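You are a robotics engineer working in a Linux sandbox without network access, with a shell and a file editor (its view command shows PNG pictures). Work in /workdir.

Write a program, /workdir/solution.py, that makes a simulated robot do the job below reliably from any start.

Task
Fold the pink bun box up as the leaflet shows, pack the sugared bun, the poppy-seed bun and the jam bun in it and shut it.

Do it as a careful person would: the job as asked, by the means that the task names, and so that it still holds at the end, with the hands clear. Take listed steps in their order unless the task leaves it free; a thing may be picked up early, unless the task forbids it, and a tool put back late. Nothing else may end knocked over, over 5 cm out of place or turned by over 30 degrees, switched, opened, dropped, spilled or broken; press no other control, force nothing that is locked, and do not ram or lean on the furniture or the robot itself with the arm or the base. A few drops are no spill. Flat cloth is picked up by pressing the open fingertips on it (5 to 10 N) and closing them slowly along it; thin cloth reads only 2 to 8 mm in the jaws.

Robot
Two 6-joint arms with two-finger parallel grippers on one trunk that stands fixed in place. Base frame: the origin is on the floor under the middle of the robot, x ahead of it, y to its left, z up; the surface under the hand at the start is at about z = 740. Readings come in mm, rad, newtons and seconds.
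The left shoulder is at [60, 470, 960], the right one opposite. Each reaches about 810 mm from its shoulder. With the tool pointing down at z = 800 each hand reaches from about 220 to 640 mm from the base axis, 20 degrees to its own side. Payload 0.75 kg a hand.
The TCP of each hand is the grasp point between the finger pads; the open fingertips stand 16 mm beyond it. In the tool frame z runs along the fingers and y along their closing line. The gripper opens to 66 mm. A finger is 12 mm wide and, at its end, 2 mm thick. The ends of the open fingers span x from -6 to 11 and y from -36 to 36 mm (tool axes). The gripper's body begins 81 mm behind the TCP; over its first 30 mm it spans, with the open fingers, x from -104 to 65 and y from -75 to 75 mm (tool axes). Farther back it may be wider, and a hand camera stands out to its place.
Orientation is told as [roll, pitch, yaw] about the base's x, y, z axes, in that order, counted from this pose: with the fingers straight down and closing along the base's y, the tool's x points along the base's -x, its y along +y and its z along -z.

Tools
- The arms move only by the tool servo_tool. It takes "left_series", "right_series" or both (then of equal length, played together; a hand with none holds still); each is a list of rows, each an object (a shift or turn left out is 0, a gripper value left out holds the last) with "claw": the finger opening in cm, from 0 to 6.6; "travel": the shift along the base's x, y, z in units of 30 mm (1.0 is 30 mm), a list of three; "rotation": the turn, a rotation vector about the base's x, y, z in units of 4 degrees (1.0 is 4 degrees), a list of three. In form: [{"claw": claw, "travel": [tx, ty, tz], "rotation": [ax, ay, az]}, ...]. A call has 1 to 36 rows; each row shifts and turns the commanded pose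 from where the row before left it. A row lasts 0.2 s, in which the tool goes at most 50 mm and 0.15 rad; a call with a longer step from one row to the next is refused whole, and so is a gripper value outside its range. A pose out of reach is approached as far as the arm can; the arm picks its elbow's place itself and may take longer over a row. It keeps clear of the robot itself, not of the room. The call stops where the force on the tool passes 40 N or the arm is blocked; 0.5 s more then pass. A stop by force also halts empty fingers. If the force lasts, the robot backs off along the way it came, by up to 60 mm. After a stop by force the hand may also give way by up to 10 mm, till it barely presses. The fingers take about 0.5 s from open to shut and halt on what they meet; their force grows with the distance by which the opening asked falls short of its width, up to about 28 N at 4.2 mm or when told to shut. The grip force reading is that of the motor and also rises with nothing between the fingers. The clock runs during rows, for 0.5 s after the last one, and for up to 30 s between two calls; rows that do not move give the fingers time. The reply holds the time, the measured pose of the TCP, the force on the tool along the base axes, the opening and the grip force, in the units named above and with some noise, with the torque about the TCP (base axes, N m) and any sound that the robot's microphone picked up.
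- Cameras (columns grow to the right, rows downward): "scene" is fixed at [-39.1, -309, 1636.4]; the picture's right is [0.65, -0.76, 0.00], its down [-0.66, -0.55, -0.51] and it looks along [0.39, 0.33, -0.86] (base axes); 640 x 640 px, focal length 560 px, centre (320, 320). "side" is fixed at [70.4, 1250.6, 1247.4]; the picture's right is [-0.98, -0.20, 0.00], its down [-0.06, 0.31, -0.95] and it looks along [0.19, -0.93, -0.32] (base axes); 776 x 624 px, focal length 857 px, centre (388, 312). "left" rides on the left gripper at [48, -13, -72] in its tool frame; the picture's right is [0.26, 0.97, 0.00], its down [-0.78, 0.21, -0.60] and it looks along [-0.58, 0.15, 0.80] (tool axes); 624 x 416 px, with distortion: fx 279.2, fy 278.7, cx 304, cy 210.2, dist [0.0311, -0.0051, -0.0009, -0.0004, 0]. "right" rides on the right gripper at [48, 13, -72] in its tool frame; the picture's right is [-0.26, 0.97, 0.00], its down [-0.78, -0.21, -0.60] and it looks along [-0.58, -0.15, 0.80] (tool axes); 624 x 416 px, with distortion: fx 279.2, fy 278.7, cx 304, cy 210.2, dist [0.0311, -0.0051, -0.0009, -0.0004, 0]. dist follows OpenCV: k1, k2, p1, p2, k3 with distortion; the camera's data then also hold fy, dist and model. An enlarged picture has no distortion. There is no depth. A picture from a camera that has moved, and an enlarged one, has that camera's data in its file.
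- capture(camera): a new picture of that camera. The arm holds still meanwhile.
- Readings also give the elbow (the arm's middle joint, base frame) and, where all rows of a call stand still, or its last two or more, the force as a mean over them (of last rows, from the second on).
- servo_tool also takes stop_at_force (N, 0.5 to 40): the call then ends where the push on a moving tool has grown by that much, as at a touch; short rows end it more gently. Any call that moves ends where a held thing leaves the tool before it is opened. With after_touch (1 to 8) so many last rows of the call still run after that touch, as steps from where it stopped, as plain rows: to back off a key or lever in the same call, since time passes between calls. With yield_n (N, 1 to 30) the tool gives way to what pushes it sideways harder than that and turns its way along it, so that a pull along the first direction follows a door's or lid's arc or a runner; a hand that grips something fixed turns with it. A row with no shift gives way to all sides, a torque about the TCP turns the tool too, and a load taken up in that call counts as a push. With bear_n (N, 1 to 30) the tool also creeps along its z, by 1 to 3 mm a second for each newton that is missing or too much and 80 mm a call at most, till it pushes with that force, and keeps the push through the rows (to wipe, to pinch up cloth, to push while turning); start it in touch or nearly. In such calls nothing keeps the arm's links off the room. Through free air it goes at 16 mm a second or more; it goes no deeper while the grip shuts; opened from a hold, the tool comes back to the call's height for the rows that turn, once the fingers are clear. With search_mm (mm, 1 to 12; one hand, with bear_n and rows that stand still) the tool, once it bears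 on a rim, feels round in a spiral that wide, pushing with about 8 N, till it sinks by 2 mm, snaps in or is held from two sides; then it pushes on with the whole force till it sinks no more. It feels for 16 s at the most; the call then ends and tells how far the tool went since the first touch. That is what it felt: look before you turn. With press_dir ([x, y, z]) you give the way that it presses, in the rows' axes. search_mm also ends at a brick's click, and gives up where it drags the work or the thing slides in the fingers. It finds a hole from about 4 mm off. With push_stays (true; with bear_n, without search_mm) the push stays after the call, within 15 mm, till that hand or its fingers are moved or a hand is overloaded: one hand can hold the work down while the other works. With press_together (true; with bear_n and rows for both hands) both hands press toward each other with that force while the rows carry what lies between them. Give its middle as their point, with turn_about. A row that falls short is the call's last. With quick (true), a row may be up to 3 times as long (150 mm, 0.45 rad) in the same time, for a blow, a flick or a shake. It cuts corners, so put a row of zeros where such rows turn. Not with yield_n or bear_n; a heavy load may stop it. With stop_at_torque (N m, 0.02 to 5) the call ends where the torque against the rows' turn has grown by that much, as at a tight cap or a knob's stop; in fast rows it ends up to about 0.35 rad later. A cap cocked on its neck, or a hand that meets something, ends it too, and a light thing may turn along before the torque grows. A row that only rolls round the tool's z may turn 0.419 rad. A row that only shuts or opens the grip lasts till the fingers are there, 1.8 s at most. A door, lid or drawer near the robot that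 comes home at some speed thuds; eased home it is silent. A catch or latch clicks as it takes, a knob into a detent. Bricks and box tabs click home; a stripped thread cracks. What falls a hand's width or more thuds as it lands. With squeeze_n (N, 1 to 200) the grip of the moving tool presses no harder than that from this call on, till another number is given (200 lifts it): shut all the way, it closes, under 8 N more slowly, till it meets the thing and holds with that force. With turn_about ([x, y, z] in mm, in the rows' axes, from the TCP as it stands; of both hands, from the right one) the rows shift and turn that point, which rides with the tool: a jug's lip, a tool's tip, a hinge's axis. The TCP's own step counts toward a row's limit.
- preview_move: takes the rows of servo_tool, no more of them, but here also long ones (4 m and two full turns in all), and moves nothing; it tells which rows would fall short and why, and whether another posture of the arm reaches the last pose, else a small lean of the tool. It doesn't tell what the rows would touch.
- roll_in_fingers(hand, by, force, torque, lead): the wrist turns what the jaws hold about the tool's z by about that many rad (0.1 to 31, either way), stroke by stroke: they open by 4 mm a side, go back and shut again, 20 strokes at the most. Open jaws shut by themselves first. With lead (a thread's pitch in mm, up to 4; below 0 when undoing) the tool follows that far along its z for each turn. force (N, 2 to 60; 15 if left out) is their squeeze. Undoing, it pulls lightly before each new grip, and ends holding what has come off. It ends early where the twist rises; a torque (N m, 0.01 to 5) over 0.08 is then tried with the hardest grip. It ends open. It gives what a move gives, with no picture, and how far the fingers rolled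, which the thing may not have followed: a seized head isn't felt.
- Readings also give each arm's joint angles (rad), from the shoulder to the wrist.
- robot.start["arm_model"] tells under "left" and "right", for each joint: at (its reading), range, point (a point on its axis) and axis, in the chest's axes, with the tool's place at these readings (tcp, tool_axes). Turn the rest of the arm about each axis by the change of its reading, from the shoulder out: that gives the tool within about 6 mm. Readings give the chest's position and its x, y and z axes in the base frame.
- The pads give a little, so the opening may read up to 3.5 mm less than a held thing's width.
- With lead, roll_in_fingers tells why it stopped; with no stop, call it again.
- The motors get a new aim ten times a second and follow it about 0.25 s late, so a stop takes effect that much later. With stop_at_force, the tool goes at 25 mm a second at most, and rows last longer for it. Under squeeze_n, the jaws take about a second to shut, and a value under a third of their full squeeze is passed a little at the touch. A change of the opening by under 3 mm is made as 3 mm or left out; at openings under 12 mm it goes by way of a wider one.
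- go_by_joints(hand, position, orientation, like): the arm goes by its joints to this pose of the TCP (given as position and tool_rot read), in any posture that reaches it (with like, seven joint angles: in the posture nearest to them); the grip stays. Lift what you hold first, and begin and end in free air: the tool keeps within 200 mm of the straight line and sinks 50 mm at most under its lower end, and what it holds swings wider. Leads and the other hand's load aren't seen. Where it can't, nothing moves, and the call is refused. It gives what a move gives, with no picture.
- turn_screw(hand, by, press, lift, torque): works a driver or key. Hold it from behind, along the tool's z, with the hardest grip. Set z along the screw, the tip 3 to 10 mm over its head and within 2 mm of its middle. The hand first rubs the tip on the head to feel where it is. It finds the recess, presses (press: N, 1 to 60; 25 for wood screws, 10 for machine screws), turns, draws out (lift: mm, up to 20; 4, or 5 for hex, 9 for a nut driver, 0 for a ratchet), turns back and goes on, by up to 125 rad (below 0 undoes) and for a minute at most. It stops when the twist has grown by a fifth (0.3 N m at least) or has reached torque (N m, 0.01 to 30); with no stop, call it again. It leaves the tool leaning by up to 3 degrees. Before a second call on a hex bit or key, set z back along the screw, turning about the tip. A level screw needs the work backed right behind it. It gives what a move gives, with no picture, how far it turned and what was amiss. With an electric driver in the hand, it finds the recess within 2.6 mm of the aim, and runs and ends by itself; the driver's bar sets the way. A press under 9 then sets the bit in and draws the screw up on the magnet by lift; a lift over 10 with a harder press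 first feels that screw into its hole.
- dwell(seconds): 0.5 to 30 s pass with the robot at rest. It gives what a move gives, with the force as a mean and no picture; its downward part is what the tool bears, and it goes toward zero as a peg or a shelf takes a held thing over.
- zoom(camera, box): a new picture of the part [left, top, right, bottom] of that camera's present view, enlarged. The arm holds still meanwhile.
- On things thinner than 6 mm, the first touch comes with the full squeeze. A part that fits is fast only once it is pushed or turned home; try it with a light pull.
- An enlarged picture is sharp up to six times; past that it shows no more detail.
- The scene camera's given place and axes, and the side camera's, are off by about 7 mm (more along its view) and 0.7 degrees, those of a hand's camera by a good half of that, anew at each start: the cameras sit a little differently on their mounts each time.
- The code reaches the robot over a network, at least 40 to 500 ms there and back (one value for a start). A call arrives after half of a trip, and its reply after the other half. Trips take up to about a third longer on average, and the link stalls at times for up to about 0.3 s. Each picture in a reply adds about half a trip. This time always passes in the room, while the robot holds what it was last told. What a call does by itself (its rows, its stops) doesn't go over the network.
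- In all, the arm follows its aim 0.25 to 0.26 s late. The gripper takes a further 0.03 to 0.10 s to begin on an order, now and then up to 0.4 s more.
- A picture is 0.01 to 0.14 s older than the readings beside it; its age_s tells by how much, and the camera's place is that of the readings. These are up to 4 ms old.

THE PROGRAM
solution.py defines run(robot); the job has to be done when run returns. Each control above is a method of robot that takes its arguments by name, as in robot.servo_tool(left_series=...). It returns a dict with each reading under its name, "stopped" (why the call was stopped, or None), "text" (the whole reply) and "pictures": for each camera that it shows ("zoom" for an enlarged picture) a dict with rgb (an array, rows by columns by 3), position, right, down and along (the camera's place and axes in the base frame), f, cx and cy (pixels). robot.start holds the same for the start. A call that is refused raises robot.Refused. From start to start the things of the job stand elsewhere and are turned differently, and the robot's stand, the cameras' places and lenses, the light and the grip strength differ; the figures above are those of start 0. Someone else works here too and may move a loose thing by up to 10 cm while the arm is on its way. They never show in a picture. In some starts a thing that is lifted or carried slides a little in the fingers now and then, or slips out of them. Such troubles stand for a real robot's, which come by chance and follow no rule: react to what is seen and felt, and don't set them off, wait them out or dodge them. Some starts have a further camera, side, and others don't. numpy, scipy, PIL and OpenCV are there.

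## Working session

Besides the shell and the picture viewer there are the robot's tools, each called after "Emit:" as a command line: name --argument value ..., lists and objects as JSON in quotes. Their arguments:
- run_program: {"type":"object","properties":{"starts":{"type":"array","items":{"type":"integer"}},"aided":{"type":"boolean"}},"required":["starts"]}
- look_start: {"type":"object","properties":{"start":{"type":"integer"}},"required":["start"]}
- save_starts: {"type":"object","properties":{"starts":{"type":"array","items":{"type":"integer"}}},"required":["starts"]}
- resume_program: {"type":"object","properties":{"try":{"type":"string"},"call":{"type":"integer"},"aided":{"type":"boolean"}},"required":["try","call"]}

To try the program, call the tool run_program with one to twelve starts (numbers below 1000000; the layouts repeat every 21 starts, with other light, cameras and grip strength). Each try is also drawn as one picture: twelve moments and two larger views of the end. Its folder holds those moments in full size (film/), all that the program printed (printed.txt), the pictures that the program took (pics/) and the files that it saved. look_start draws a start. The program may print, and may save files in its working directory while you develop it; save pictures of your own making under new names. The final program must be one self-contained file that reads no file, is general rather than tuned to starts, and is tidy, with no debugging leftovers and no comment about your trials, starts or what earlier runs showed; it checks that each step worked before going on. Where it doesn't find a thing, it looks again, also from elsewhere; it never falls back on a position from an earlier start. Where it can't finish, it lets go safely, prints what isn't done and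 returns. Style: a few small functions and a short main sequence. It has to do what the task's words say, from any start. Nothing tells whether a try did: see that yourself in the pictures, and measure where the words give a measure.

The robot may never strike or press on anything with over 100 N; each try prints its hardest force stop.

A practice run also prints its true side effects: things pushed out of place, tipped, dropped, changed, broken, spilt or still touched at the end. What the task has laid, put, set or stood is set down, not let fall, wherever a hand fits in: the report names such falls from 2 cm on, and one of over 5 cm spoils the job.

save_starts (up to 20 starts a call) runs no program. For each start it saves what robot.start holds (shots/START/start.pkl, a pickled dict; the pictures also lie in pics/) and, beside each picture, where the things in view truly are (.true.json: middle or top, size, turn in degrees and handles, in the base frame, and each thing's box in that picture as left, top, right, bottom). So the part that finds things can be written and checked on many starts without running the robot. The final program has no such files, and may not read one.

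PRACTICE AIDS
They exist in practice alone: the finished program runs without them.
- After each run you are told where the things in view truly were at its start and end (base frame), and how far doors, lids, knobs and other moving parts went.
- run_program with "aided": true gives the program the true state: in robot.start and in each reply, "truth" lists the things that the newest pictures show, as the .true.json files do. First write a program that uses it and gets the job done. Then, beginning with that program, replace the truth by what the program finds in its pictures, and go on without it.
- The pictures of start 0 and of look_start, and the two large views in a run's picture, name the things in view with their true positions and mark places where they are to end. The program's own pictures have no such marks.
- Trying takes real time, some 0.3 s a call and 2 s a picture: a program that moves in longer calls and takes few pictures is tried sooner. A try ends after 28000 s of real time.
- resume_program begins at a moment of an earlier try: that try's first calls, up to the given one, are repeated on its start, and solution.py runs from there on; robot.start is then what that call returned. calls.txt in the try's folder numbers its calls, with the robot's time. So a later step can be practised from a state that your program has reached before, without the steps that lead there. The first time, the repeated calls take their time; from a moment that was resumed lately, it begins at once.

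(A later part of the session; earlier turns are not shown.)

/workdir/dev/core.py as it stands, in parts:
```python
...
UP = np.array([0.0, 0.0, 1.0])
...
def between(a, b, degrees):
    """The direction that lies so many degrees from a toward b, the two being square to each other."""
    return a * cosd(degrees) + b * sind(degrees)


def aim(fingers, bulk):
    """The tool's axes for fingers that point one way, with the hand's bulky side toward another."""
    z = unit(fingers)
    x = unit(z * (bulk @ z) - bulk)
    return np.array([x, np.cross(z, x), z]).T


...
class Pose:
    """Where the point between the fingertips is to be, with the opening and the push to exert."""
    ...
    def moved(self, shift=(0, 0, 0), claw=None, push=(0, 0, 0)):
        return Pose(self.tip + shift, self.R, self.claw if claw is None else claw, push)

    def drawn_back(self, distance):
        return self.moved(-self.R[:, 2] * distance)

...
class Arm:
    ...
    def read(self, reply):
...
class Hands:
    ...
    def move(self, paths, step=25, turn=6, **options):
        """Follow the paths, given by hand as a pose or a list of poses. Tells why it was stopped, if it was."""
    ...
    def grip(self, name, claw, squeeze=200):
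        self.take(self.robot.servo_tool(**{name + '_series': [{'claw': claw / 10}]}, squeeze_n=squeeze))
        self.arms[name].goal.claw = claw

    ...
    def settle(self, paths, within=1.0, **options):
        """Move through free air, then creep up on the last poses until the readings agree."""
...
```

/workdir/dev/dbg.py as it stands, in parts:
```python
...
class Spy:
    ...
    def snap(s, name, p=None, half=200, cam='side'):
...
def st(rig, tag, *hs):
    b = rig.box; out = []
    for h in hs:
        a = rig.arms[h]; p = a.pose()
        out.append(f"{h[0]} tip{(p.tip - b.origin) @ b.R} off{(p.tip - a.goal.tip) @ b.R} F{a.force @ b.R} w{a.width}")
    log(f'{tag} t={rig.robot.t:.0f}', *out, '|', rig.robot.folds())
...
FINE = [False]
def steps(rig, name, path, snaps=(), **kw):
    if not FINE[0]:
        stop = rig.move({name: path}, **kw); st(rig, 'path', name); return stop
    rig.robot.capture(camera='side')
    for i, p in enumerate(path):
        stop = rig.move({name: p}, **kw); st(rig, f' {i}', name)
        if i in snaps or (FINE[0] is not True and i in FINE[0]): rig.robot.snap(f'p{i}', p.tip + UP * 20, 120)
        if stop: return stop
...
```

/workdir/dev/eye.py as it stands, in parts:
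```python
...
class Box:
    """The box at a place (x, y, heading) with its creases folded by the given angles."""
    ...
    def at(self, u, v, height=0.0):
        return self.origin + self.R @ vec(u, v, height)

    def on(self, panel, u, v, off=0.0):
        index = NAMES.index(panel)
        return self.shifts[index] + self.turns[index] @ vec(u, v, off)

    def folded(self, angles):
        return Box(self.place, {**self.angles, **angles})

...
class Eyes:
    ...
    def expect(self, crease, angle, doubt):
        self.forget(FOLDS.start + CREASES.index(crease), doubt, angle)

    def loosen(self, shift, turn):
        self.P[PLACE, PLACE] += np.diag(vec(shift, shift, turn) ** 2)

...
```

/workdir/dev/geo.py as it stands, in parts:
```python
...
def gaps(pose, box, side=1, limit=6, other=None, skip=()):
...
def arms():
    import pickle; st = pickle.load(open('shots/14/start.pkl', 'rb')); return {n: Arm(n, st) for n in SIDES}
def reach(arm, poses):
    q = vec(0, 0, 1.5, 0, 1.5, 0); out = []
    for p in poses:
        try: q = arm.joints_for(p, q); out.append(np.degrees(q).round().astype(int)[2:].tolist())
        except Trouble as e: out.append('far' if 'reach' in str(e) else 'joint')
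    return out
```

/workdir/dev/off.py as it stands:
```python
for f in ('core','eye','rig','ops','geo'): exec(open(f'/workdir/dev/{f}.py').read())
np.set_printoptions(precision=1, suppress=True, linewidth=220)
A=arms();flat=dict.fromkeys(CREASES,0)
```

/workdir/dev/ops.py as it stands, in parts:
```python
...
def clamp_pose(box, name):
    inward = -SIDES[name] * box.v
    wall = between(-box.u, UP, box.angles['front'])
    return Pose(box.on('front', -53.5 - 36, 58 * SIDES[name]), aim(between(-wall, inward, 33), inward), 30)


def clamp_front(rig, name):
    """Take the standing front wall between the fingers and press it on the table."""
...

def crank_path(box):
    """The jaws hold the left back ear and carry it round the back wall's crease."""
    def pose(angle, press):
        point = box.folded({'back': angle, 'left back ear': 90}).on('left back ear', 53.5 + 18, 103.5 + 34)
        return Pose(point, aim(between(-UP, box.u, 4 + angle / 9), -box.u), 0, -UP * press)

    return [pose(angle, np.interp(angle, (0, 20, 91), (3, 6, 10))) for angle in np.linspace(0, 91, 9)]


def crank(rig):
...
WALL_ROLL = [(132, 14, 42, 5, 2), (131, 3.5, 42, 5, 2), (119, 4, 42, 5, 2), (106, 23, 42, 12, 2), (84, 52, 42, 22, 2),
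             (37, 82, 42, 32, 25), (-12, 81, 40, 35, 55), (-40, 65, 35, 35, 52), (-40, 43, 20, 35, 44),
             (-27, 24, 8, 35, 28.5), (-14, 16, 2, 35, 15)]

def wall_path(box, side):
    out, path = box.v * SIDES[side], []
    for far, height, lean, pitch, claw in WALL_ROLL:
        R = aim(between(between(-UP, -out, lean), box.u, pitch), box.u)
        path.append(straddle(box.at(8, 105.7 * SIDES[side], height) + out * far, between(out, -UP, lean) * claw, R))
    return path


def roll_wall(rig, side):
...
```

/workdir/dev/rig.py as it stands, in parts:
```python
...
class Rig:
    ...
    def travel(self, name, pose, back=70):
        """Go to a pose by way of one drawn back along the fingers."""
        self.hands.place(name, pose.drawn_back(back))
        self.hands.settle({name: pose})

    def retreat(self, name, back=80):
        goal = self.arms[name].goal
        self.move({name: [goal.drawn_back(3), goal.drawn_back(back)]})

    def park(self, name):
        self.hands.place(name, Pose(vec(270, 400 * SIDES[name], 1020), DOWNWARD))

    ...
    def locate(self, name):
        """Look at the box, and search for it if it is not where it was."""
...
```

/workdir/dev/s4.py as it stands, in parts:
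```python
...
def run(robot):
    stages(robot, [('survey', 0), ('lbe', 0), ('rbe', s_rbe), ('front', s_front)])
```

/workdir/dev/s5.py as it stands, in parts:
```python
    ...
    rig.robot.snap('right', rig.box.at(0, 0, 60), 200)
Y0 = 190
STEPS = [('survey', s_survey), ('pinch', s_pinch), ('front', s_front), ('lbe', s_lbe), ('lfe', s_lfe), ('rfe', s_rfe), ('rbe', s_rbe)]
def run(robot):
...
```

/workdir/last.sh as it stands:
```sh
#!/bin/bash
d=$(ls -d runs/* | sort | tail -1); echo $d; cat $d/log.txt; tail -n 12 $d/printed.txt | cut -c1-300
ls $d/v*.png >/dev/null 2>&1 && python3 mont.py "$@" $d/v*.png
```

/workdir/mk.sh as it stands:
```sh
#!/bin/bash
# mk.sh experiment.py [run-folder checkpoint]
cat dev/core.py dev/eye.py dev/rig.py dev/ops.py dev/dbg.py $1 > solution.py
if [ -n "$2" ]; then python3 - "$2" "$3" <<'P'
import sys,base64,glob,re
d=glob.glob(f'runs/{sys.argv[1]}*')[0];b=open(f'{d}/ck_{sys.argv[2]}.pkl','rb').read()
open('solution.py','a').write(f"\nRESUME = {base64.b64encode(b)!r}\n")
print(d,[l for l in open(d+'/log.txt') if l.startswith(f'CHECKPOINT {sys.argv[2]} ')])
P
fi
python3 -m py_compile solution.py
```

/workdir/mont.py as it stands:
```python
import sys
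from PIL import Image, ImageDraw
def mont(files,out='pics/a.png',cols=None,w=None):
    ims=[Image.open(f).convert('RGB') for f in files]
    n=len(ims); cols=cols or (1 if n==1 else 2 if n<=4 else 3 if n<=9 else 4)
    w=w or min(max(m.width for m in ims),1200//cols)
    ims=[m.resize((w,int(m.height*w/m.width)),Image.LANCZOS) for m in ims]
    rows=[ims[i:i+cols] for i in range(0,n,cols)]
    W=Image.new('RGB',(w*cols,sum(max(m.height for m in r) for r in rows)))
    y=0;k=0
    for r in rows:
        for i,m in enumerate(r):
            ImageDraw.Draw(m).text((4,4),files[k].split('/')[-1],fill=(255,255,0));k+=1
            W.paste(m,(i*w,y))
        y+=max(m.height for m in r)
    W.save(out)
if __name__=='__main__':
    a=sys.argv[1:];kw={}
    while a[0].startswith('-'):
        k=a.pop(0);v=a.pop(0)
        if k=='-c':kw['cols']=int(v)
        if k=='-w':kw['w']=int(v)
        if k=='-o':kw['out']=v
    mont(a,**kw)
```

Emit:
resume_program --try "026_start10" --call 182 --aided true

```text
start 10: the program ran to its end; ended at 463 s after 105 calls; force stops 0; side effects: bb box is still touched; picture: runs/028_start10/film.png
truly, at the start (base frame, mm): pink bun box middle [320.0, 189.0, 741.0], turned -112.0 degrees; sugared bun middle [425.0, -267.0, 762.0], turned -126.0 degrees; pink bun box inside top [324.0, 188.0, 742.0], turned -112.0 degrees; poppy-seed bun middle [357.0, -216.0, 762.0], turned -57.0 degrees; jam bun middle [289.0, -165.0, 762.0], turned 14.0 degrees; bun platter middle [357.0, -216.0, 745.0], turned 54.0 degrees; pink bun box right inner wall middle [244.0, 1.0, 741.0], turned to 0.0 degrees (shut 90.0, open 0.0); pink bun box right outer wall middle [269.0, 62.0, 741.0], turned to -0.0 degrees (shut 90.0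, open 0.0); pink bun box right front ear middle [196.0, 102.0, 741.0], turned to -0.0 degrees (shut 90.0, open 0.0); pink bun box right wall top middle [256.0, 31.0, 741.0], turned to 0.0 degrees (shut 90.0, open 0.0); pink bun box right back ear middle [349.0, 40.0, 741.0], turned to 0.0 degrees (shut 90.0, open 0.0); pink bun box front wall middle [242.0, 221.0, 741.0], turned to 0.0 degrees (shut 90.0, open 0.0); pink bun box right lid wing middle [432.0, 14.0, 741.0], turned to 0.0 degrees (shut 90.0, open 0.0); pink bun box back wall middle [399.0, 157.0, 741.0], turned to -0.0 degrees (shut 90.0, open 0.0); pink bun box lid middle [476.0, 126.0, 741.0], turned to -0.0 degrees (shut 90.0, open 0.0); pink bun box left front ear middle [291.0, 338.0, 741.0], turned to -0.0 degrees (shut 90.0, open 0.0)
truly, at the end (base frame, mm): pink bun box middle [352.0, 196.0, 741.0], turned -96.0 degrees; sugared bun middle [425.0, -267.0, 762.0], turned -126.0 degrees; pink bun box inside top [356.0, 196.0, 742.0], turned -96.0 degrees; poppy-seed bun middle [357.0, -216.0, 762.0], turned -57.0 degrees; jam bun middle [289.0, -165.0, 762.0], turned 14.0 degrees; pink bun box left front ear middle [329.0, 298.0, 773.0], turned to 101.6 degrees (shut 90.0, open 0.0); pink bun box left back ear middle [445.0, 288.0, 764.0], turned to 96.3 degrees (shut 90.0, open 0.0); pink bun box left outer wall middle [367.0, 333.0, 741.0], turned to 0.0 degrees (shut 90.0, open 0.0); pink bun box right back ear middle [423.0, 87.0, 764.0], turned to 96.7 degrees (shut 90.0, open 0.0); pink bun box left wall top middle [370.0, 366.0, 741.0], turned to 0.4 degrees (shut 90.0, open 0.0); pink bun box back wall middle [436.0, 187.0, 741.0], turned to 0.0 degrees (shut 90.0, open 0.0); pink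 bun box front wall middle [296.0, 203.0, 772.0], turned to 84.2 degrees (shut 90.0, open 0.0); pink bun box left inner wall middle [374.0, 397.0, 750.0], turned to 15.7 degrees (shut 90.0, open 0.0); pink bun box right front ear middle [308.0, 101.0, 773.0], turned to 100.3 degrees (shut 90.0, open 0.0); pink bun box right outer wall middle [337.0, 60.0, 741.0], turned to 0.2 degrees (shut 90.0, open 0.0); pink bun box right lid wing middle [507.0, 58.0, 741.0], turned to 0.3 degrees (shut 90.0, open 0.0)
truly, parts that move: pink bun box right inner wall turns from 90 (shut) to 0 (open) degrees: 0 at the start, 0 to 13.4 on the way, 13.4 at the end; pink bun box right outer wall turns from 90 (shut) to 0 (open) degrees: -0 at the start, -0 to 0.3 on the way, 0.2 at the end; pink bun box right front ear turns from 90 (shut) to 0 (open) degrees: -0 at the start, -0.4 to 172 on the way, 100.3 at the end; pink bun box right wall top turns from 90 (shut) to 0 (open) degrees: 0 at the start, -1.1 to 0 on the way, -1 at the end; pink bun box right back ear turns from 90 (shut) to 0 (open) degrees: 0 at the start, 0 to 171.2 on the way, 96.7 at the end; pink bun box front wall turns from 90 (shut) to 0 (open) degrees: 0 at the start, 0 to 85.8 on the way, 84.2 at the end; pink bun box right lid wing turns from 90 (shut) to 0 (open) degrees: 0 at the start, 0 to 0.3 on the way, 0.3 at the end; pink bun box back wall turns from 90 (shut) to 0 (open) degrees: -0 at the start, -0.1 to 0.1 on the way, 0 at the end
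```

```bash
cd /workdir && ./last.sh | cut -c1-250
```

```text
runs/028_start10
== lfe
clamped t=344 r tip[-58.8 -58.6  35.2] off[-2.6 -0.6 -1.6] F[2.4 6.3 6.3] w1.0 | [346.0, 197.0, 741.0] -7 t0 front=85 lbe=97 li?=16 rbe=7 rt=-1 ri=13
0
 0 t=354 l tip[-70.9 129.2  27.7] off[-3.3 -1.5 -0.1] F[-1.9  0.2 -1.4] w3.2 | [346.0, 196.0, 741.0] -7 t0 front=85 lbe=97 lfe=7 li=16 rbe=7 rt=-1 ri=13
 1 t=355 l tip[-63.6 129.9  28.4] off[-3.5 -2.2 -0. ] F[-2.3  0.8 -1. ] w19.0 | [348.0, 194.0, 741.0] -8 t0 front=85 lbe=96 lfe=24 li=16 rbe=7 rt=-1 ri=13
 2 t=357 l tip[-54.9 124.3  29.1] off[-1.6 -1.4  0.1] F[-2.   0.7  0.8] w32.8 | [348.0, 194.0, 741.0] -8 t0 front=85 lbe=96 lfe=52 li=16 rbe=7 rt=-1 ri=13
 3 t=359 l tip[-50.3 112.8  30.4] off[-1.2 -0.6  1.1] F[-1.9  0.6 -0.2] w41.6 | [348.0, 194.0, 741.0] -8 t0 front=85 lbe=96 lfe=78 li=16 rbe=7 rt=-1 ri=13
 4 t=361 l tip[-48.9  97.8  31. ] off[-0.5 -0.7  1.6] F[-0.9  0.5  1.2] w41.6 | [348.0, 194.0, 741.0] -8 t0 front=85 lbe=96 lfe=111 li=16 rbe=7 rt=-1 ri=13
 5 t=362 l tip[-49.4  86.4  29.2] off[-0.7 -0.5 -0.2] F[ 2.3  0.3 -1.4] w33.6 | [348.0, 194.0, 741.0] -8 t0 front=85 lbe=96 lfe=135 li=16 rbe=7 rt=-1 ri=13
 6 t=364 l tip[-51.   79.5  28.2] off[-0.4 -0.3 -1. ] F[ 0.7  1.9 -1.3] w22.8 | [348.0, 195.0, 741.0] -8 t0 front=85 lbe=96 lfe=153 li=16 rbe=7 rt=-1 ri=13
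 7 t=365 l tip[-51.4  75.2  29.7] off[ 1.3 -1.1  0.7] F[1.4 0.7 0.6] w13.8 | [347.0, 195.0, 741.0] -8 t0 front=85 lbe=96 lfe=163 li=16 rbe=7 rt=-1 ri=13
 8 t=367 l tip[-53.7  75.   29.6] off[0.9 0.2 0.7] F[1.9 0.9 0.1] w6.2 | [347.0, 195.0, 741.0] -8 t0 front=85 lbe=96 lfe=172 li=16 rbe=7 rt=-1 ri=13
 9 t=368 l tip[-54.1  74.9  29.4] off[1.1 0.3 0.5] F[1.  3.  0.5] w5.6 | [347.0, 195.0, 741.0] -7 t0 front=85 lbe=96 lfe=172 li=16 rbe=7 rt=-1 ri=13
done t=375 l tip[-36.4  76.6  88.8] off[ 0.2 -0.2 -0.1] F[ 2.4 -0.5 -1.3] w65.6 | [347.0, 195.0, 741.0] -8 t0 front=85 lbe=96 lfe=102 li=16 rbe=7 rt=-1 ri=13
TRUE [347.0, 195.0, 741.0] -7 t0 front=85 lbe=96 lfe=102 li=16 rbe=7 rt=-1 ri=13
CHECKPOINT lfe 227
== rfe
clamped t=394 l tip[-55.5  58.2  36.4] off[ 0.4  0.2 -0.5] F[ 0.9 -0.7  4.4] w1.0 | [348.0, 195.0, 741.0] -8 t0 front=86 lbe=96 lfe=102 li=16 rbe?=7 rt=-1 ri=13
0
path t=412 r tip[-51.  -75.7  28.8] off[ 3.9 -1.2 -0. ] F[ 1.8  0.9 -0.5] w5.2 | [350.0, 196.0, 741.0] -7 t0 front=86 lbe=96 lfe=102 li=16 rbe=7 rfe=172 rt=-1 ri=13
done t=418 r tip[-38.2 -73.1  90.8] off[1.2 1.6 1.9] F[0.3 0.6 0.2] w66.0 | [350.0, 196.0, 741.0] -7 t0 front=86 lbe=96 lfe=102 li=16 rbe?=7 rfe=100 rt=-1 ri=13
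TRUE [350.0, 196.0, 741.0] -7 t0 front=86 lbe=96 lfe=102 li=16 rbe?=7 rfe=100 rt=-1 ri=13
CHECKPOINT rfe 258
== rbe
((20, 45), 22)
path t=455 r tip[ 77.9 -59.8  22.5] off[-1.1  3.   3.3] F[ 0.1  1.2 -0.1] w37.0 | [352.0, 196.0, 741.0] -6 t0 front=84 lbe=96 lfe=102 li=16 rbe=171 rfe=100 rt?=-1 ri?=13
done t=461 r tip[ 73.2 -90.3  92.2] off[-3.4  2.3  0. ] F[1.7 3.7 0.3] w65.8 | [352.0, 196.0, 741.0] -6 t0 front=84 lbe=96 lfe=102 li=16 rbe=97 rfe=100 rt?=-1 ri?=13
TRUE [352.0, 196.0, 741.0] -6 t0 front=84 lbe=96 lfe=102 li=16 rbe=97 rfe=100 rt?=-1 ri?=13
CHECKPOINT rbe 287
```

View /workdir/pics/a.png

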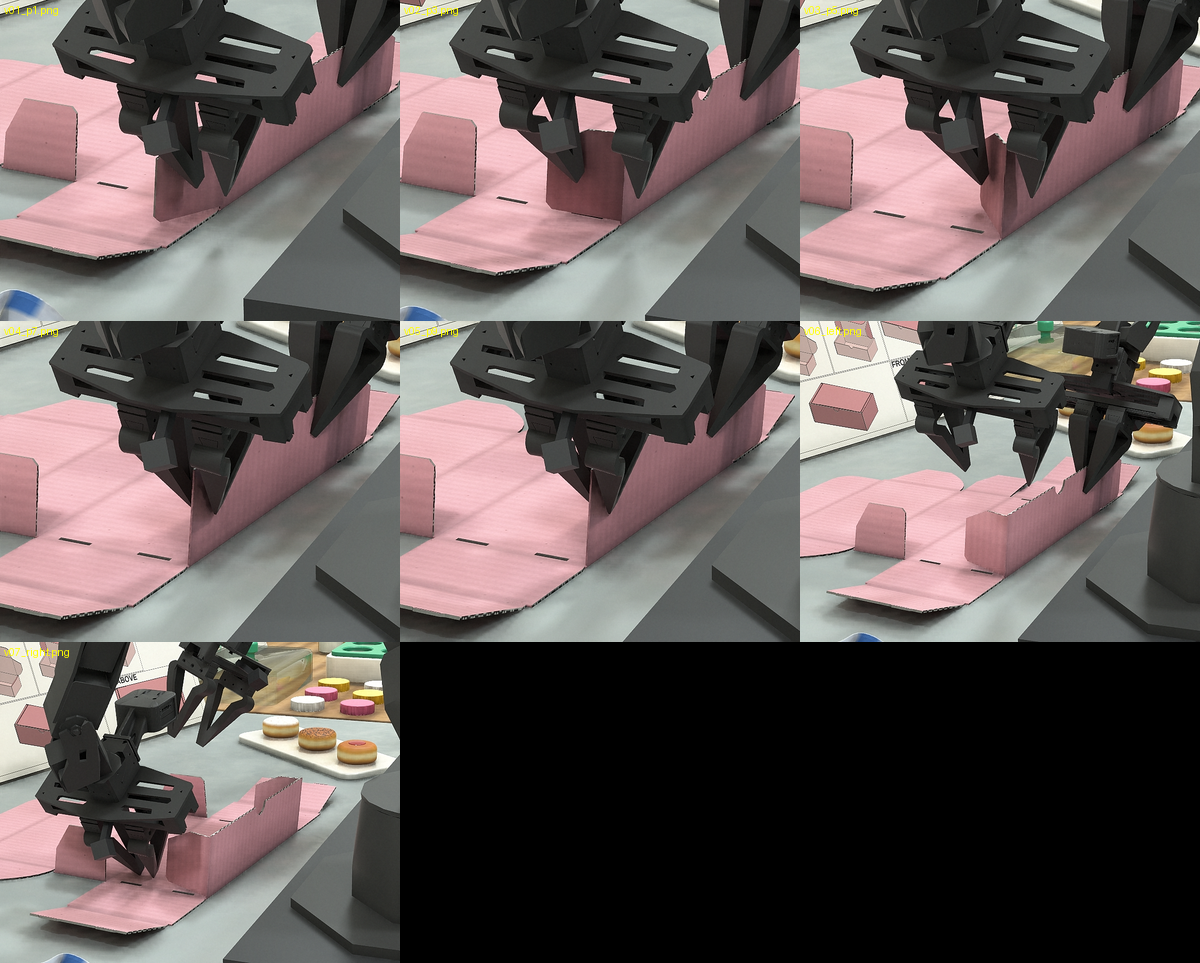

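```bash
cd /workdir && python3 - <<'E'
s=open('dev/s5.py').read()
s=s.replace("Y0 = 190",'''def s_crank(rig):
    FINE[0] = (2, 5, 8)
    rig.retreat('right', 60); rig.retreat('left', 90)
    clamp_front(rig, 'right')
    crank(rig)
    rig.hands.grip('right', 30); rig.retreat('right'); st(rig, 'free', 'left')
def s_rwall(rig):
    FINE[0] = (1, 2, 3, 4, 5, 6, 8)
    roll_wall(rig, 'right')
    rig.robot.snap('right', rig.box.at(0, 0, 60), 200)
Y0 = 190''').replace("('rbe', s_rbe)]","('rbe', s_rbe),\n ('crank', s_crank), ('rwall', s_rwall)]")
open('dev/s5.py','w').write(s)
E
cat > /tmp/c.py <<'E'
exec(open('/workdir/dev/off.py').read())
F={**flat,'front':84,'left back ear':96,'left inner':16,'right inner':13,'left front ear':96,'right front ear':96,'right back ear':96}
box=Box((350,190,-6),F)
h=clamp_pose(box,'right').moved(claw=2)
P=crank_path(box);print(reach(A['left'],P))
for a,p in zip(np.linspace(0,91,9),P): b=box.folded({'back':a}); print(a,gaps(p.moved(claw=2),b,1,other=h),gaps(h,b,-1))
b=box.folded({'back':90,'lid':-3})
W=wall_path(b,'right');print(reach(A['right'],W))
for w in W: print(gaps(w,b,-1,other=p))
E
python3 /tmp/c.py; ./mk.sh dev/s5.py 028 rbe
```

```text
[[109, -2, 41, -157], [112, -3, 39, -156], [114, -4, 37, -154], [117, -5, 34, -152], [120, -7, 32, -150], [122, -9, 29, -147], [124, -12, 26, -144], [127, -15, 23, -140], [128, -19, 20, -135]]
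0.0 {'f+/lbe': -4, 'f-/lbe': 3} {'f+/front': 0, 'f-/front': 0, 'f-/rfe': 6}
11.375 {'f+/lbe': -4, 'f-/lbe': 3} {'f+/front': 0, 'f-/front': 0, 'f-/rfe': 6}
22.75 {'f+/lbe': -4, 'f-/lbe': 3} {'f+/front': 0, 'f-/front': 0, 'f-/rfe': 6}
34.125 {'f+/lbe': -4, 'f-/lbe': 3} {'f+/front': 0, 'f-/front': 0, 'f-/rfe': 6}
45.5 {'f+/lbe': -4, 'f-/lbe': 3} {'f+/front': 0, 'f-/front': 0, 'f-/rfe': 6}
56.875 {'f+/lbe': -4, 'f-/lbe': 3} {'f+/front': 0, 'f-/front': 0, 'f-/rfe': 6}
68.25 {'f+/lbe': -4, 'f-/lbe': 3} {'f+/front': 0, 'f-/front': 0, 'f-/rfe': 6}
79.625 {'f+/lbe': -3, 'f-/lbe': 3} {'f+/front': 0, 'f-/front': 0, 'f-/rfe': 6}
91.0 {'f+/lbe': -3, 'f+/lfe': -1, 'f-/lbe': 3, 'cam/lid': 5, 'cam/lw': -3} {'f+/front': 0, 'f-/front': 0, 'f-/rfe': 6}
[[115, 115, 20, -53], [114, 118, 20, -56], [112, 116, 19, -53], [113, 142, 13, -74], 'joint', [101, 78, -21, 0], [89, 95, -26, -16], [77, 114, -30, -39], [61, 135, -46, -68], [45, 142, -62, -82], 'joint']
{'f+/ri': 5}
{'f+/table': 3, 'f-/table': 0}
{'f+/ri': -4, 'f+/table': 4, 'f-/ri': 4, 'f-/table': 1}
{}
{}
{}
{}
{'f-/rbe': 5}
{'f-/rbe': 5}
{'f-/rbe': 6}
{'f+/front': 5, 'f+/rbe': 6, 'f-/rbe': 5, 'cam/front': 4, 'cam/rfe': 6}
runs/028_start10 ['CHECKPOINT rbe 287\n']
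```

```bash
cd /workdir && python3 - <<'E'
s=open('dev/s5.py').read()
a=s.index('def s_rwall'); b=s.index('Y0 = 190')
s=s[:a]+'''def s_rwall(rig):
    FINE[0] = (1, 3, 5, 7, 8)
    WALL_ROLL[:] = [(134, 14, 40, 0, 2), (133, 4, 40, 0, 2), (119, 4, 40, 0, 2), (105, 6, 40, 0, 2), (90, 12, 40, 0, 2), (75, 20, 40, 0, 2),
        (60, 27, 40, 0, 2), (45, 33, 38, 3, 2), (30, 36, 36, 6, 2), (15, 36, 34, 10, 2), (6, 36, 32, 14, 2), (40, 36, 34, 10, 2), (100, 50, 40, 0, 2)]
    path = wall_path(rig.box, 'right')
    rig.travel('right', path[0]); rig.locate('right')
    path = wall_path(rig.box, 'right')
    rig.hands.settle({'right': path[1]})
    steps(rig, 'right', path[2:], step=8, turn=4)
    rig.robot.snap('right', rig.box.at(0, 0, 60), 200)
'''+s[b:]
open('dev/s5.py','w').write(s)
E
cat >> /tmp/c.py <<'E'
WALL_ROLL[:] = [(134, 14, 40, 0, 2), (133, 4, 40, 0, 2), (119, 4, 40, 0, 2), (105, 6, 40, 0, 2), (90, 12, 40, 0, 2), (75, 20, 40, 0, 2),
        (60, 27, 40, 0, 2), (45, 33, 38, 3, 2), (30, 36, 36, 6, 2), (15, 36, 34, 10, 2), (6, 36, 32, 14, 2), (40, 36, 34, 10, 2), (100, 50, 40, 0, 2)]
W=wall_path(b,'right');print(reach(A['right'],W))
print([gaps(w,b,-1,other=p) for w in W])
E
python3 /tmp/c.py | tail -2; ./mk.sh dev/s5.py 028 rbe
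```

```text
[[112, 92, 23, -32], [111, 95, 23, -36], [108, 92, 22, -31], [106, 88, 21, -26], [102, 83, 21, -19], [99, 76, 21, -11], [96, 69, 21, -3], [92, 54, 18, 15], [88, 34, 17, 36], [84, 12, 17, 60], [81, -7, 19, 79], [91, 17, 14, 53], [105, 73, 22, -9]]
[{}, {'f+/table': 4, 'f-/table': 1}, {'f+/ri': -3, 'f+/table': 4, 'f-/ri': 4, 'f-/table': 1}, {'f+/ri': -2, 'f+/table': 6, 'f-/ri': -4, 'f-/table': 3}, {'f+/ri': 3, 'f-/ri': 1}, {}, {}, {}, {}, {}, {}, {}, {}]
runs/028_start10 ['CHECKPOINT rbe 287\n']
```

Emit:
resume_program --try "028_start10" --call 287 --aided true

```text
start 10: the program ran to its end; ended at 537 s after 60 calls; force stops 1, the hardest at 43 N; side effects: bb jam broken; bb box left back ear is still touched; bb box right inner is still touched; bb jam is still touched; picture: runs/029_start10/film.png
truly, at the start (base frame, mm): pink bun box middle [320.0, 189.0, 741.0], turned -112.0 degrees; sugared bun middle [425.0, -267.0, 762.0], turned -126.0 degrees; pink bun box inside top [324.0, 188.0, 742.0], turned -112.0 degrees; poppy-seed bun middle [357.0, -216.0, 762.0], turned -57.0 degrees; jam bun middle [289.0, -165.0, 762.0], turned 14.0 degrees; bun platter middle [357.0, -216.0, 745.0], turned 54.0 degrees; pink bun box right inner wall middle [244.0, 1.0, 741.0], turned to 0.0 degrees (shut 90.0, open 0.0); pink bun box right outer wall middle [269.0, 62.0, 741.0], turned to -0.0 degrees (shut 90.0, open 0.0); pink bun box right front ear middle [196.0, 102.0, 741.0], turned to -0.0 degrees (shut 90.0, open 0.0); pink bun box right wall top middle [256.0, 31.0, 741.0], turned to 0.0 degrees (shut 90.0, open 0.0); pink bun box right back ear middle [349.0, 40.0, 741.0], turned to 0.0 degrees (shut 90.0, open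 0.0); pink bun box front wall middle [242.0, 221.0, 741.0], turned to 0.0 degrees (shut 90.0, open 0.0); pink bun box right lid wing middle [432.0, 14.0, 741.0], turned to 0.0 degrees (shut 90.0, open 0.0); pink bun box back wall middle [399.0, 157.0, 741.0], turned to -0.0 degrees (shut 90.0, open 0.0); pink bun box lid middle [476.0, 126.0, 741.0], turned to -0.0 degrees (shut 90.0, open 0.0); pink bun box left front ear middle [291.0, 338.0, 741.0], turned to -0.0 degrees (shut 90.0, open 0.0)
truly, at the end (base frame, mm): pink bun box middle [319.0, 203.0, 741.0], turned -95.0 degrees; sugared bun middle [428.0, -259.0, 762.0], turned -127.0 degrees; poppy-seed bun middle [356.0, -218.0, 762.0], turned -56.0 degrees; jam bun middle [285.0, -153.0, 757.0], turned 12.0 degrees; pink bun box left back ear middle [410.0, 299.0, 765.0], turned to 91.2 degrees (shut 90.0, open 0.0); pink bun box right inner wall middle [302.0, 1.0, 746.0], turned to 12.8 degrees (shut 90.0, open 0.0); pink bun box right wall top middle [305.0, 33.0, 741.0], turned to -1.8 degrees (shut 90.0, open 0.0); pink bun box left outer wall middle [330.0, 340.0, 741.0], turned to 0.4 degrees (shut 90.0, open 0.0); pink bun box left front ear middle [294.0, 304.0, 773.0], turned to 101.5 degrees (shut 90.0, open 0.0); pink bun box left wall top middle [333.0, 373.0, 741.0], turned to 0.4 degrees (shut 90.0, open 0.0); pink bun box right outer wall middle [308.0, 67.0, 742.0], turned to -0.9 degrees (shut 90.0, open 0.0); pink bun box back wall middle [403.0, 196.0, 741.0], turned to -0.0 degrees (shut 90.0, open 0.0); pink bun box left lid wing middle [497.0, 309.0, 741.0], turned to 0.4 degrees (shut 90.0, open 0.0); pink bun box left inner wall middle [336.0, 404.0, 750.0], turned to 15.7 degrees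 (shut 90.0, open 0.0); pink bun box right front ear middle [278.0, 107.0, 773.0], turned to 100.0 degrees (shut 90.0, open 0.0); pink bun box lid middle [486.0, 189.0, 741.0], turned to 0.1 degrees (shut 90.0, open 0.0)
truly, parts that move: pink bun box right inner wall turns from 90 (shut) to 0 (open) degrees: 0 at the start, 0 to 13.6 on the way, 12.8 at the end; pink bun box right outer wall turns from 90 (shut) to 0 (open) degrees: -0 at the start, -1.2 to 0.3 on the way, -0.9 at the end; pink bun box right front ear turns from 90 (shut) to 0 (open) degrees: -0 at the start, -0.4 to 172 on the way, 100 at the end; pink bun box right wall top turns from 90 (shut) to 0 (open) degrees: 0 at the start, -2 to 0 on the way, -1.8 at the end; pink bun box right back ear turns from 90 (shut) to 0 (open) degrees: 0 at the start, 0 to 171.2 on the way, 96.6 at the end; pink bun box front wall turns from 90 (shut) to 0 (open) degrees: 0 at the start, 0 to 92 on the way, 84.2 at the end; pink bun box right lid wing turns from 90 (shut) to 0 (open) degrees: 0 at the start, 0 to 0.3 on the way, 0.3 at the end; pink bun box back wall turns from 90 (shut) to 0 (open) degrees: -0 at the start, -0.1 to 10.5 on the way, -0 at the end
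```

```bash
cd /workdir && ./last.sh | cut -c1-250
```

```text
runs/029_start10
== crank
clamped t=482 r tip[-55.9 -58.7  37.4] off[-0.1 -0.7  0.5] F[-0.5 -0.1  8.5] w1.0 | [352.0, 195.0, 741.0] -6 t0 front=86 lbe=96 lfe=102 li=16 rbe=97 rfe=100 rt=-1 ri=14
gripped t=494 l tip[ 72.4 103.1  35.1] off[ 0.9 -0.4  0.2] F[-0.9  0.4  0.1] w1.2 | [353.0, 195.0, 741.0] -6 t0 front=86 lbe=90 lfe=102 li=16 rbe?=97 rfe=100 rt=-1 ri?=14
 0 t=496 l tip[ 72.1 103.2  35. ] off[ 0.6 -0.3  0.1] F[0.6 0.2 0.3] w1.2 | [353.0, 195.0, 741.0] -6 t0 front=86 lbe=90 lfe=102 li=16 rbe=97 rfe=100 rt=-1 ri?=14
 1 t=497 l tip[ 65.1 107.   35.2] off[ 0.7  3.5 -2.6] F[ 3.8 -0.6  0.9] w1.2 | [350.0, 198.0, 741.0] -4 t0 front=86 back=1 lbe=90 lfe=102 li=16 rbe=97 rfe=100 rt=-1 ri?=14
 2 t=499 l tip[ 59.2 109.3  35.7] off[ 2.3  5.8 -3.5] F[ 5.6  1.5 -0.4] w1.2 | [347.0, 199.0, 741.0] -3 t0 front=86 back=3 lbe=91 lfe=102 li=16 rbe=97 rfe=100 rt=-1 ri?=14
 3 t=501 l tip[ 52.8 111.6  37.4] off[ 3.5  8.1 -1.7] F[ 7.   1.5 -0.9] w1.6 | [344.0, 201.0, 742.0] -2 t1 front=87 back=4 lbe=91 lfe=102 li=16 rbe=97 rfe=100 rt=-1 ri?=14
 4 t=503 l tip[ 46.6 113.2  37.2] off[ 4.8  9.7 -0.3] F[ 7.8  1.9 -0.2] w1.8 | [341.0, 203.0, 741.0] -1 t0 front=87 back=5 lbe=92 lfe=102 li=16 rbe=97 rfe=100 rt=-1 ri?=14
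 5 t=504 l tip[ 43.  113.5  37.2] off[ 8.2 10.   2.6] F[5.8 5.4 4.9] w1.8 | [340.0, 203.0, 741.0] -1 t0 front=87 back=8 lbe=92 lfe=102 li=16 rbe=97 rfe=100 rt=-1 ri?=14
 6 t=506 l tip[ 41.6 112.9  37.7] off[13.   9.4  7.5] F[ 7.2  4.6 12.1] w2.0 | [339.0, 203.0, 741.0] -1 t0 front=87 back=10 lbe=93 lfe=102 li=16 rbe=97 rfe=100 rt=-1 ri?=14
 7 t=508 l tip[ 42.9 109.2  36.4] off[19.6  5.7 11.7] F[12.1  1.9 13.9] w3.2 | [339.0, 203.0, 741.0] -1 t0 front=87 back=9 lbe=98 lfe=102 li=16 rbe=97 rfe=100 rt=-1 ri?=14
 8 t=509 l tip[ 41.8 109.4  33.4] off[22.6  5.9 15.1] F[10.   4.3 15.6] w3.0 | [339.0, 203.0, 741.0] -1 t0 front=87 back=9 lbe=98 lfe=102 li=16 rbe=97 rfe=100 rt=-1 ri?=14
free t=514 l tip[ 35.1 106.2  29.7] off[15.9  2.7 11.4] F[ 7.3  1.4 15. ] w1.2 | [321.0, 200.0, 741.0] -4 t0 front=84 lbe=90 lfe=102 li=16 rbe?=97 rfe=100 rt=-1 ri=14
CHEAT place [321. 200.  -4.] [352.3 196.3  -6. ]
TRUE [321.0, 200.0, 741.0] -4 t0 front=84 lbe=90 lfe=102 li=16 rbe?=97 rfe=100 rt=-1 ri?=14
CHECKPOINT crank 327
== rwall
 0 t=533 r tip[   9.5 -230.7    2.3] off[ 1.5 -5.2 -1. ] F[-1.9 -9.8 14.5] w0.0 | [318.0, 200.0, 741.0] -5 t0 front?=84 lbe=91 lfe=102 li=16 rbe?=97 rfe=100 ro=-1 rt=-2 ri=12
  STOP 534.0 stopped in row 3 (right hand): the force on the tool passed its limit at 43 N (the readings are from after the stop); the commanded pose is now the me
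 1 t=534 r tip[  10.7 -228.     2.4] off[0. 0. 0.] F[-1.5 -2.8  4.2] w0.6 | [319.0, 203.0, 742.0] -5 t0 front?=84 lbe=92 lfe=102 li=16 rbe?=97 rfe=100 ro=-1 rt=-2 ri=13
TRUE [319.0, 203.0, 742.0] -5 t0 front?=84 lbe=92 lfe=102 li=16 rbe?=97 rfe=100 ro=-1 rt=-2 ri=13
CHECKPOINT rwall 347
```

View /workdir/pics/a.png

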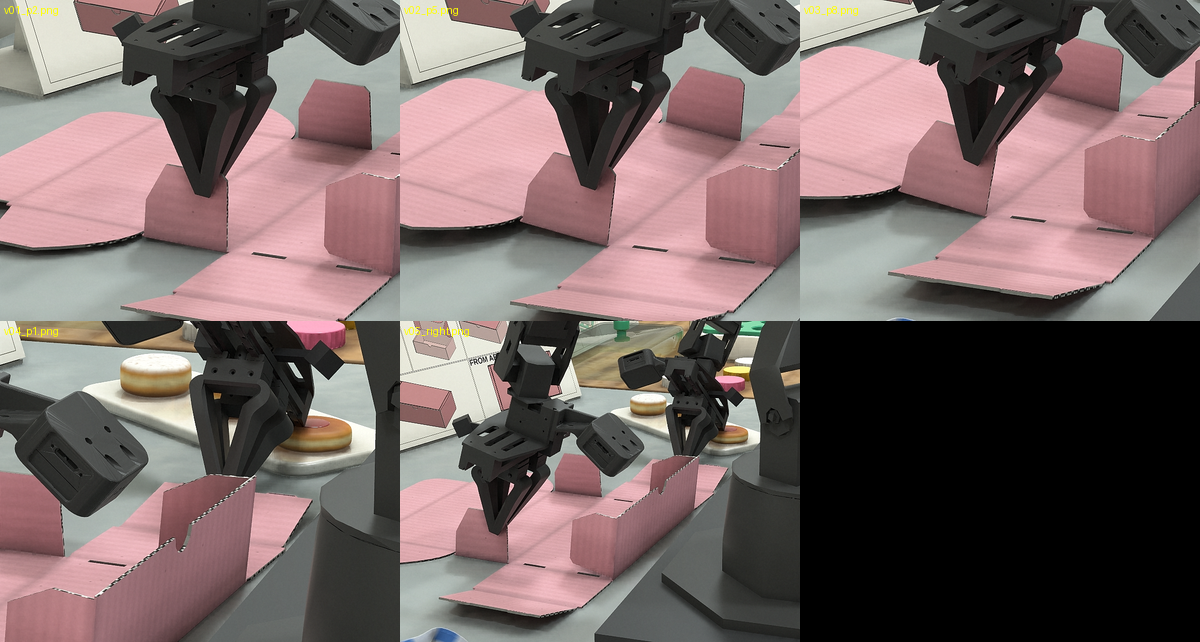

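```bash
cd /workdir && for d in runs/01[1-7]*; do echo == $d; cat $d/log.txt $d/printed.txt 2>/dev/null | grep -i "lid" | cut -c1-230 | head -24; done | head -90
```

```text
== runs/011_start14
== runs/012_start14
== runs/013_start14
== runs/014_start14
== runs/015_start14
a48 t=60 l tip[ 66.2 113.5  13.2] off[0. 0. 0.] F[-1.6 -0.1 -1.5] w39.6 | [372.0, 122.0, 743.0] 4 t2 back=5 lid=-1 lbe=7
free t=64 l tip[ 21.4 106.8  82.7] off[ 6.3 -5.4  8. ] F[ 2.1 -1.9 -2.8] w65.7 | [322.0, 112.0, 787.0] 5 t14 back=5 lid=-1 lbe=5 lo=-4
under t=71 l tip[250.9 114.    2.8] off[0. 0. 0.] F[ 7.3 -2.6 -0.3] w0.0 | [306.0, 175.0, 743.0] 7 t2 back=3 lid=-2 li?=-1 rw=1 rbe=1
sw50 t=75 l tip[173.8  80.9 139.5] off[ 6.5  2.9 13.1] F[ 4.6  0.2 -1.5] w0.0 | [306.0, 175.0, 743.0] 7 t2 back=3 lid=-2 li?=-1 rw=1 rbe=1
sw70 t=77 l tip[123.1  79.6 171.7] off[ 5.8  1.6 14. ] F[ 3.6 -0.3 -0.5] w0.0 | [306.0, 175.0, 743.0] 7 t2 back=3 lid=-2 li?=-1 rw=1 rbe=1
sw90 t=79 l tip[ 64.7  81.5 184.7] off[ 5.2  3.5 14.7] F[ 1.1 -0.1 -0.8] w0.0 | [306.0, 175.0, 743.0] 7 t2 back=3 lid=-2 li?=-1 rw=1 rbe=1
sw110 t=82 l tip[  6.9  79.9 178. ] off[ 5.9  1.9 16.2] F[ 2.3 -1.7 -0.6] w0.0 | [306.0, 175.0, 743.0] 7 t2 back=3 lid=-2 li?=-1 rw=1 rbe=1
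sw125 t=83 l tip[-33.8  80.3 157.9] off[ 5.3  2.3 15.2] F[ 0.6 -0.3 -0.3] w0.0 | [306.0, 175.0, 743.0] 7 t2 back=3 lid=-2 li=-1 rw?=1 rbe=1
free t=88 l tip[103.  201.5 187.7] off[ 4.8  1.5 14.8] F[ 1.4  0.5 -0.2] w0.0 | [306.0, 175.0, 743.0] 7 t2 back=3 lid=-2 li=-1 rw=1 rbe?=1
down t=101 l tip[-75.1   1.9   3.1] off[0.  1.9 2.1] F[ 1.7 -2.7  0.3] w66.0 | [306.0, 175.0, 742.0] 7 t1 back=3 lid=-2 li?=-1 rw=1 rbe=1
shut t=106 l tip[-76.2   3.6   1.5] off[-1.1  3.6  0.5] F[ 1.6 -2.6 -0.7] w0.3 | [307.0, 175.0, 741.0] 7 t1 back=3 lid=-2 li?=-1 rw=1 rbe=1
a25 t=109 l tip[-70.    4.1  13.9] off[ 0.6  4.1 -1.2] F[-2.8  4.6  0. ] w0.3 | [307.0, 175.0, 743.0] 7 t2 back=3 lid=-2 li?=-1 rw=1 rbe=1
free t=113 l tip[-33.3  -4.7  97.2] off[ 3.6 -4.7  9.6] F[ 4.6 -5.  -0.2] w65.7 | [309.0, 175.0, 744.0] 8 t3 back=4 lid=-2 li?=-1 rw=1 rbe=1
== runs/016_start14
== runs/017_start14
```

```bash
cd /workdir && python3 - <<'E'
s=open('dev/ops.py').read()
a=s.index('def crank_path'); b=s.index('def wall_path')
s=s[:a]+'''def crank_path(box, up, out, end, press, pitches):
    """The jaws hold the left back ear and carry it round the back wall's crease, pressing the box on the table."""
    start = box.angles['back']

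    def pose(angle, moment):
        point = box.folded({'back': angle, 'left back ear': 90}).on('left back ear', 53.5 + up, 103.5 + out)
        arm = point - box.at(53.5, 0)
        pull = (moment + press * arm @ box.u) / arm[2] if moment else 0
        R = aim(between(-UP, box.u, np.interp(angle, *pitches)), -box.u)
        return Pose(point, R, 0, -UP * press - box.u * pull)

    return [pose(start, 0)] + [pose(angle, 200) for angle in np.linspace(start, end, 9)[1:]]


def crank(rig, *how):
    rig.locate('left')
    path = crank_path(rig.box, *how)
    rig.hands.settle({'left': [path[0].moved(claw=30).drawn_back(25), path[0].moved(claw=30)]})
    rig.hands.grip('left', 0); st(rig, 'gripped', 'left')
    steps(rig, 'left', path, step=4)
    rig.eyes.loosen(3, 2)


def raise_back(rig):
    first, second = (8, 41, 58, 26, ((0, 30, 58), (-10, 22, 25))), (34, 34, 90, 14, ((30, 90), (5, 19)))
    rig.travel('left', crank_path(rig.box, *first)[0].moved(claw=40).drawn_back(40))
    crank(rig, *first)
    rig.move({'left': rig.arms['left'].goal.moved(claw=0)})
    rig.hands.grip('left', 30)
    rig.move({'left': crank_path(rig.box.folded({'back': 30}), *second)[0].moved(claw=50).drawn_back(50)})
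    rig.eyes.expect('back', 28, 8)
    crank(rig, *second)
    rig.eyes.expect('back', 90, 4)


# How a side wall is rolled: the leading fingertip (outward from the crease, height), lean, pitch and opening.
WALL_ROLL = [(136, 16, 25, 0, 2), (135, 4, 25, 0, 2), (124, 4, 25, 0, 2), (120, 16, 25, 0, 2), (114, 30, 25, 3, 2), (98, 52, 25, 10, 2),
             (67, 78, 25, 20, 2), (33, 92, 25, 28, 2), (-8, 86, 25, 33, 24), (-30, 78, 25, 35, 42), (-42, 64, 25, 35, 48),
             (-40, 43, 18, 35, 43), (-27, 24, 8, 35, 28.5), (-14, 16, 2, 35, 15)]


'''+s[b:]
open('dev/ops.py','w').write(s)
s=open('dev/s5.py').read()
a=s.index('def s_crank'); b=s.index('Y0 = 190')
s=s[:a]+'''def s_crank(rig):
    FINE[0] = (4, 8)
    rig.retreat('right', 60); rig.park('right'); rig.retreat('left', 90)
    raise_back(rig)
def s_rwall(rig):
    FINE[0] = (3, 5, 7, 9, 11)
    assert rig.robot.truth['back']['now'] > 80
    roll_wall(rig, 'right')
    rig.robot.snap('right', rig.box.at(0, 0, 60), 200)
'''+s[b:]
open('dev/s5.py','w').write(s)
E
cat > /tmp/c.py <<'E'
exec(open('/workdir/dev/off.py').read())
F={**flat,'front':84,'left back ear':90,'left inner':16,'right inner':13,'left front ear':96,'right front ear':96,'right back ear':96}
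box=Box((350,196,-6),F)
for b0,how in ((0,(8, 41, 58, 26, ((0, 30, 58), (-10, 22, 25)))), (28,(34, 34, 90, 14, ((30, 90), (5, 19))))):
    P=crank_path(box.folded({'back':b0}),*how);print(reach(A['left'],P))
    for a,p in zip(np.linspace(b0,how[2],9),P): b=box.folded({'back':a}); print(a,p.push@box.R,gaps(p.moved(claw=2),b,1,skip=('f+/lbe','f-/lbe')))
W=wall_path(b,'right');print(reach(A['right'],W))
for w in W: print(gaps(w,b,-1,other=p))
W=wall_path(b,'left');print(reach(A['left'],W))
E
python3 /tmp/c.py; ./mk.sh dev/s5.py 028 rbe
```

```text
[[99, 4, 60, -164], [107, 1, 49, -161], [115, -3, 38, -155], [123, -12, 27, -146], [129, -32, 17, -124], [132, -42, 15, -113], [133, -49, 14, -105], [134, -58, 14, -96], [136, -67, 13, -86]]
0.0 [  0.   0. -26.] {}
7.25 [ -6.4   0.  -26. ] {}
14.5 [ -3.2   0.  -26. ] {}
21.75 [  0.   0. -26.] {}
29.0 [  3.3  -0.  -26. ] {}
36.25 [  6.8   0.  -26. ] {}
43.5 [ 10.6   0.  -26. ] {}
50.75 [ 15.   0. -26.] {}
58.0 [ 20.2  -0.  -26. ] {'f+/lfe': 2}
[[111, -3, 41, -157], [114, -4, 39, -156], [117, -5, 36, -154], [119, -7, 33, -151], [122, -10, 29, -148], [125, -13, 26, -144], [128, -17, 23, -139], [130, -23, 20, -133], [132, -31, 17, -124]]
28.0 [  0.   0. -14.] {}
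35.75 [ -6.4  -0.  -14. ] {}
43.5 [ -4.4   0.  -14. ] {}
51.25 [ -2.6  -0.  -14. ] {}
59.0 [ -0.8  -0.  -14. ] {}
66.75 [  1.1   0.  -14. ] {}
74.5 [  3.1   0.  -14. ] {}
82.25 [  5.3  -0.  -14. ] {}
90.0 [  7.9   0.  -14. ] {'cam/lid': 5, 'cam/lw': 5}
[[102, 33, 25, 30], [101, 34, 24, 28], [99, 32, 25, 31], [98, 30, 26, 34], [98, 23, 25, 42], [97, 4, 23, 63], [92, -24, 27, 94], [83, -39, 34, 109], [73, -45, 40, 115], [68, -48, 42, 117], [64, -47, 42, 117], [55, -42, 50, 108], [41, -37, 63, 96], 'joint']
{}
{'f+/table': 4, 'f-/table': 2}
{'f+/ri': -3, 'f+/table': 4, 'f-/ri': 5, 'f-/table': 2}
{'f+/ri': 2, 'f-/ri': -1}
{}
{}
{}
{}
{}
{}
{'f-/rbe': 5}
{'f-/rbe': 5}
{'f-/rbe': 6}
{'f+/front': 5, 'f+/rbe': 6, 'f-/rbe': 5, 'cam/front': 4, 'cam/rfe': 6}
[[123, 35, 45, -44], [123, 37, 43, -45], [123, 38, 42, -45], [124, 37, 44, -43], [126, 39, 42, -44], [132, 47, 37, -48], [141, 64, 28, -56], [146, 89, 19, -72], [149, 136, 17, -111], [149, 157, 21, -128], [149, 164, 24, -133], 'joint', 'joint', 'joint']
runs/028_start10 ['CHECKPOINT rbe 287\n']
```

```bash
cd /workdir && python3 - <<'E'
s=open('dev/ops.py').read()
s=s.replace('''        pull = (moment + press * arm @ box.u) / arm[2] if moment else 0
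''','''        press = np.clip(CREASE_MOMENT / max(0.25 * arm[2] - arm @ box.u, 1), 12, 26)
        pull = (moment + press * arm @ box.u) / arm[2] if moment else 0
''').replace("def crank_path(box, up, out, end, press, pitches):","CREASE_MOMENT = 220\n\n\ndef crank_path(box, up, out, end, pitches):").replace("pose(angle, 200)","pose(angle, CREASE_MOMENT)")
s=s.replace("(8, 41, 58, 26, (","(8, 41, 56, (").replace("(34, 34, 90, 14, (","(34, 34, 90, (")
s=s.replace("(-40, 43, 18, 35, 43), (-27, 24, 8, 35, 28.5), (-14, 16, 2, 35, 15)","(-40, 43, 18, 35, 43), (-27, 26, 10, 36, 28.5), (-14, 20, 5, 38, 15)")
open('dev/ops.py','w').write(s)
E
sed -i 's/(8, 41, 58, 26, (/(8, 41, 56, (/; s/(34, 34, 90, 14, (/(34, 34, 90, (/' /tmp/c.py; python3 /tmp/c.py | sed -n '2,4p;21p;35p'; ./mk.sh dev/s5.py 028 rbe
```

```text
0.0 [  0.   0. -26.] {}
7.0 [ -7.  -0. -26.] {}
14.0 [ -4.3  -0.  -17.2] {}
[[102, 33, 25, 30], [101, 34, 24, 28], [99, 32, 25, 31], [98, 30, 26, 34], [98, 23, 25, 42], [97, 4, 23, 63], [92, -24, 27, 94], [83, -39, 34, 109], [73, -45, 40, 115], [68, -48, 42, 117], [64, -47, 42, 117], [55, -42, 50, 108], [45, -40, 60, 100], [39, -40, 67, 97]]
{'f+/front': 4, 'f+/rbe': 6, 'c+/front': 5, 'f-/rbe': 6, 'cam/front': 6}
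runs/028_start10 ['CHECKPOINT rbe 287\n']
```

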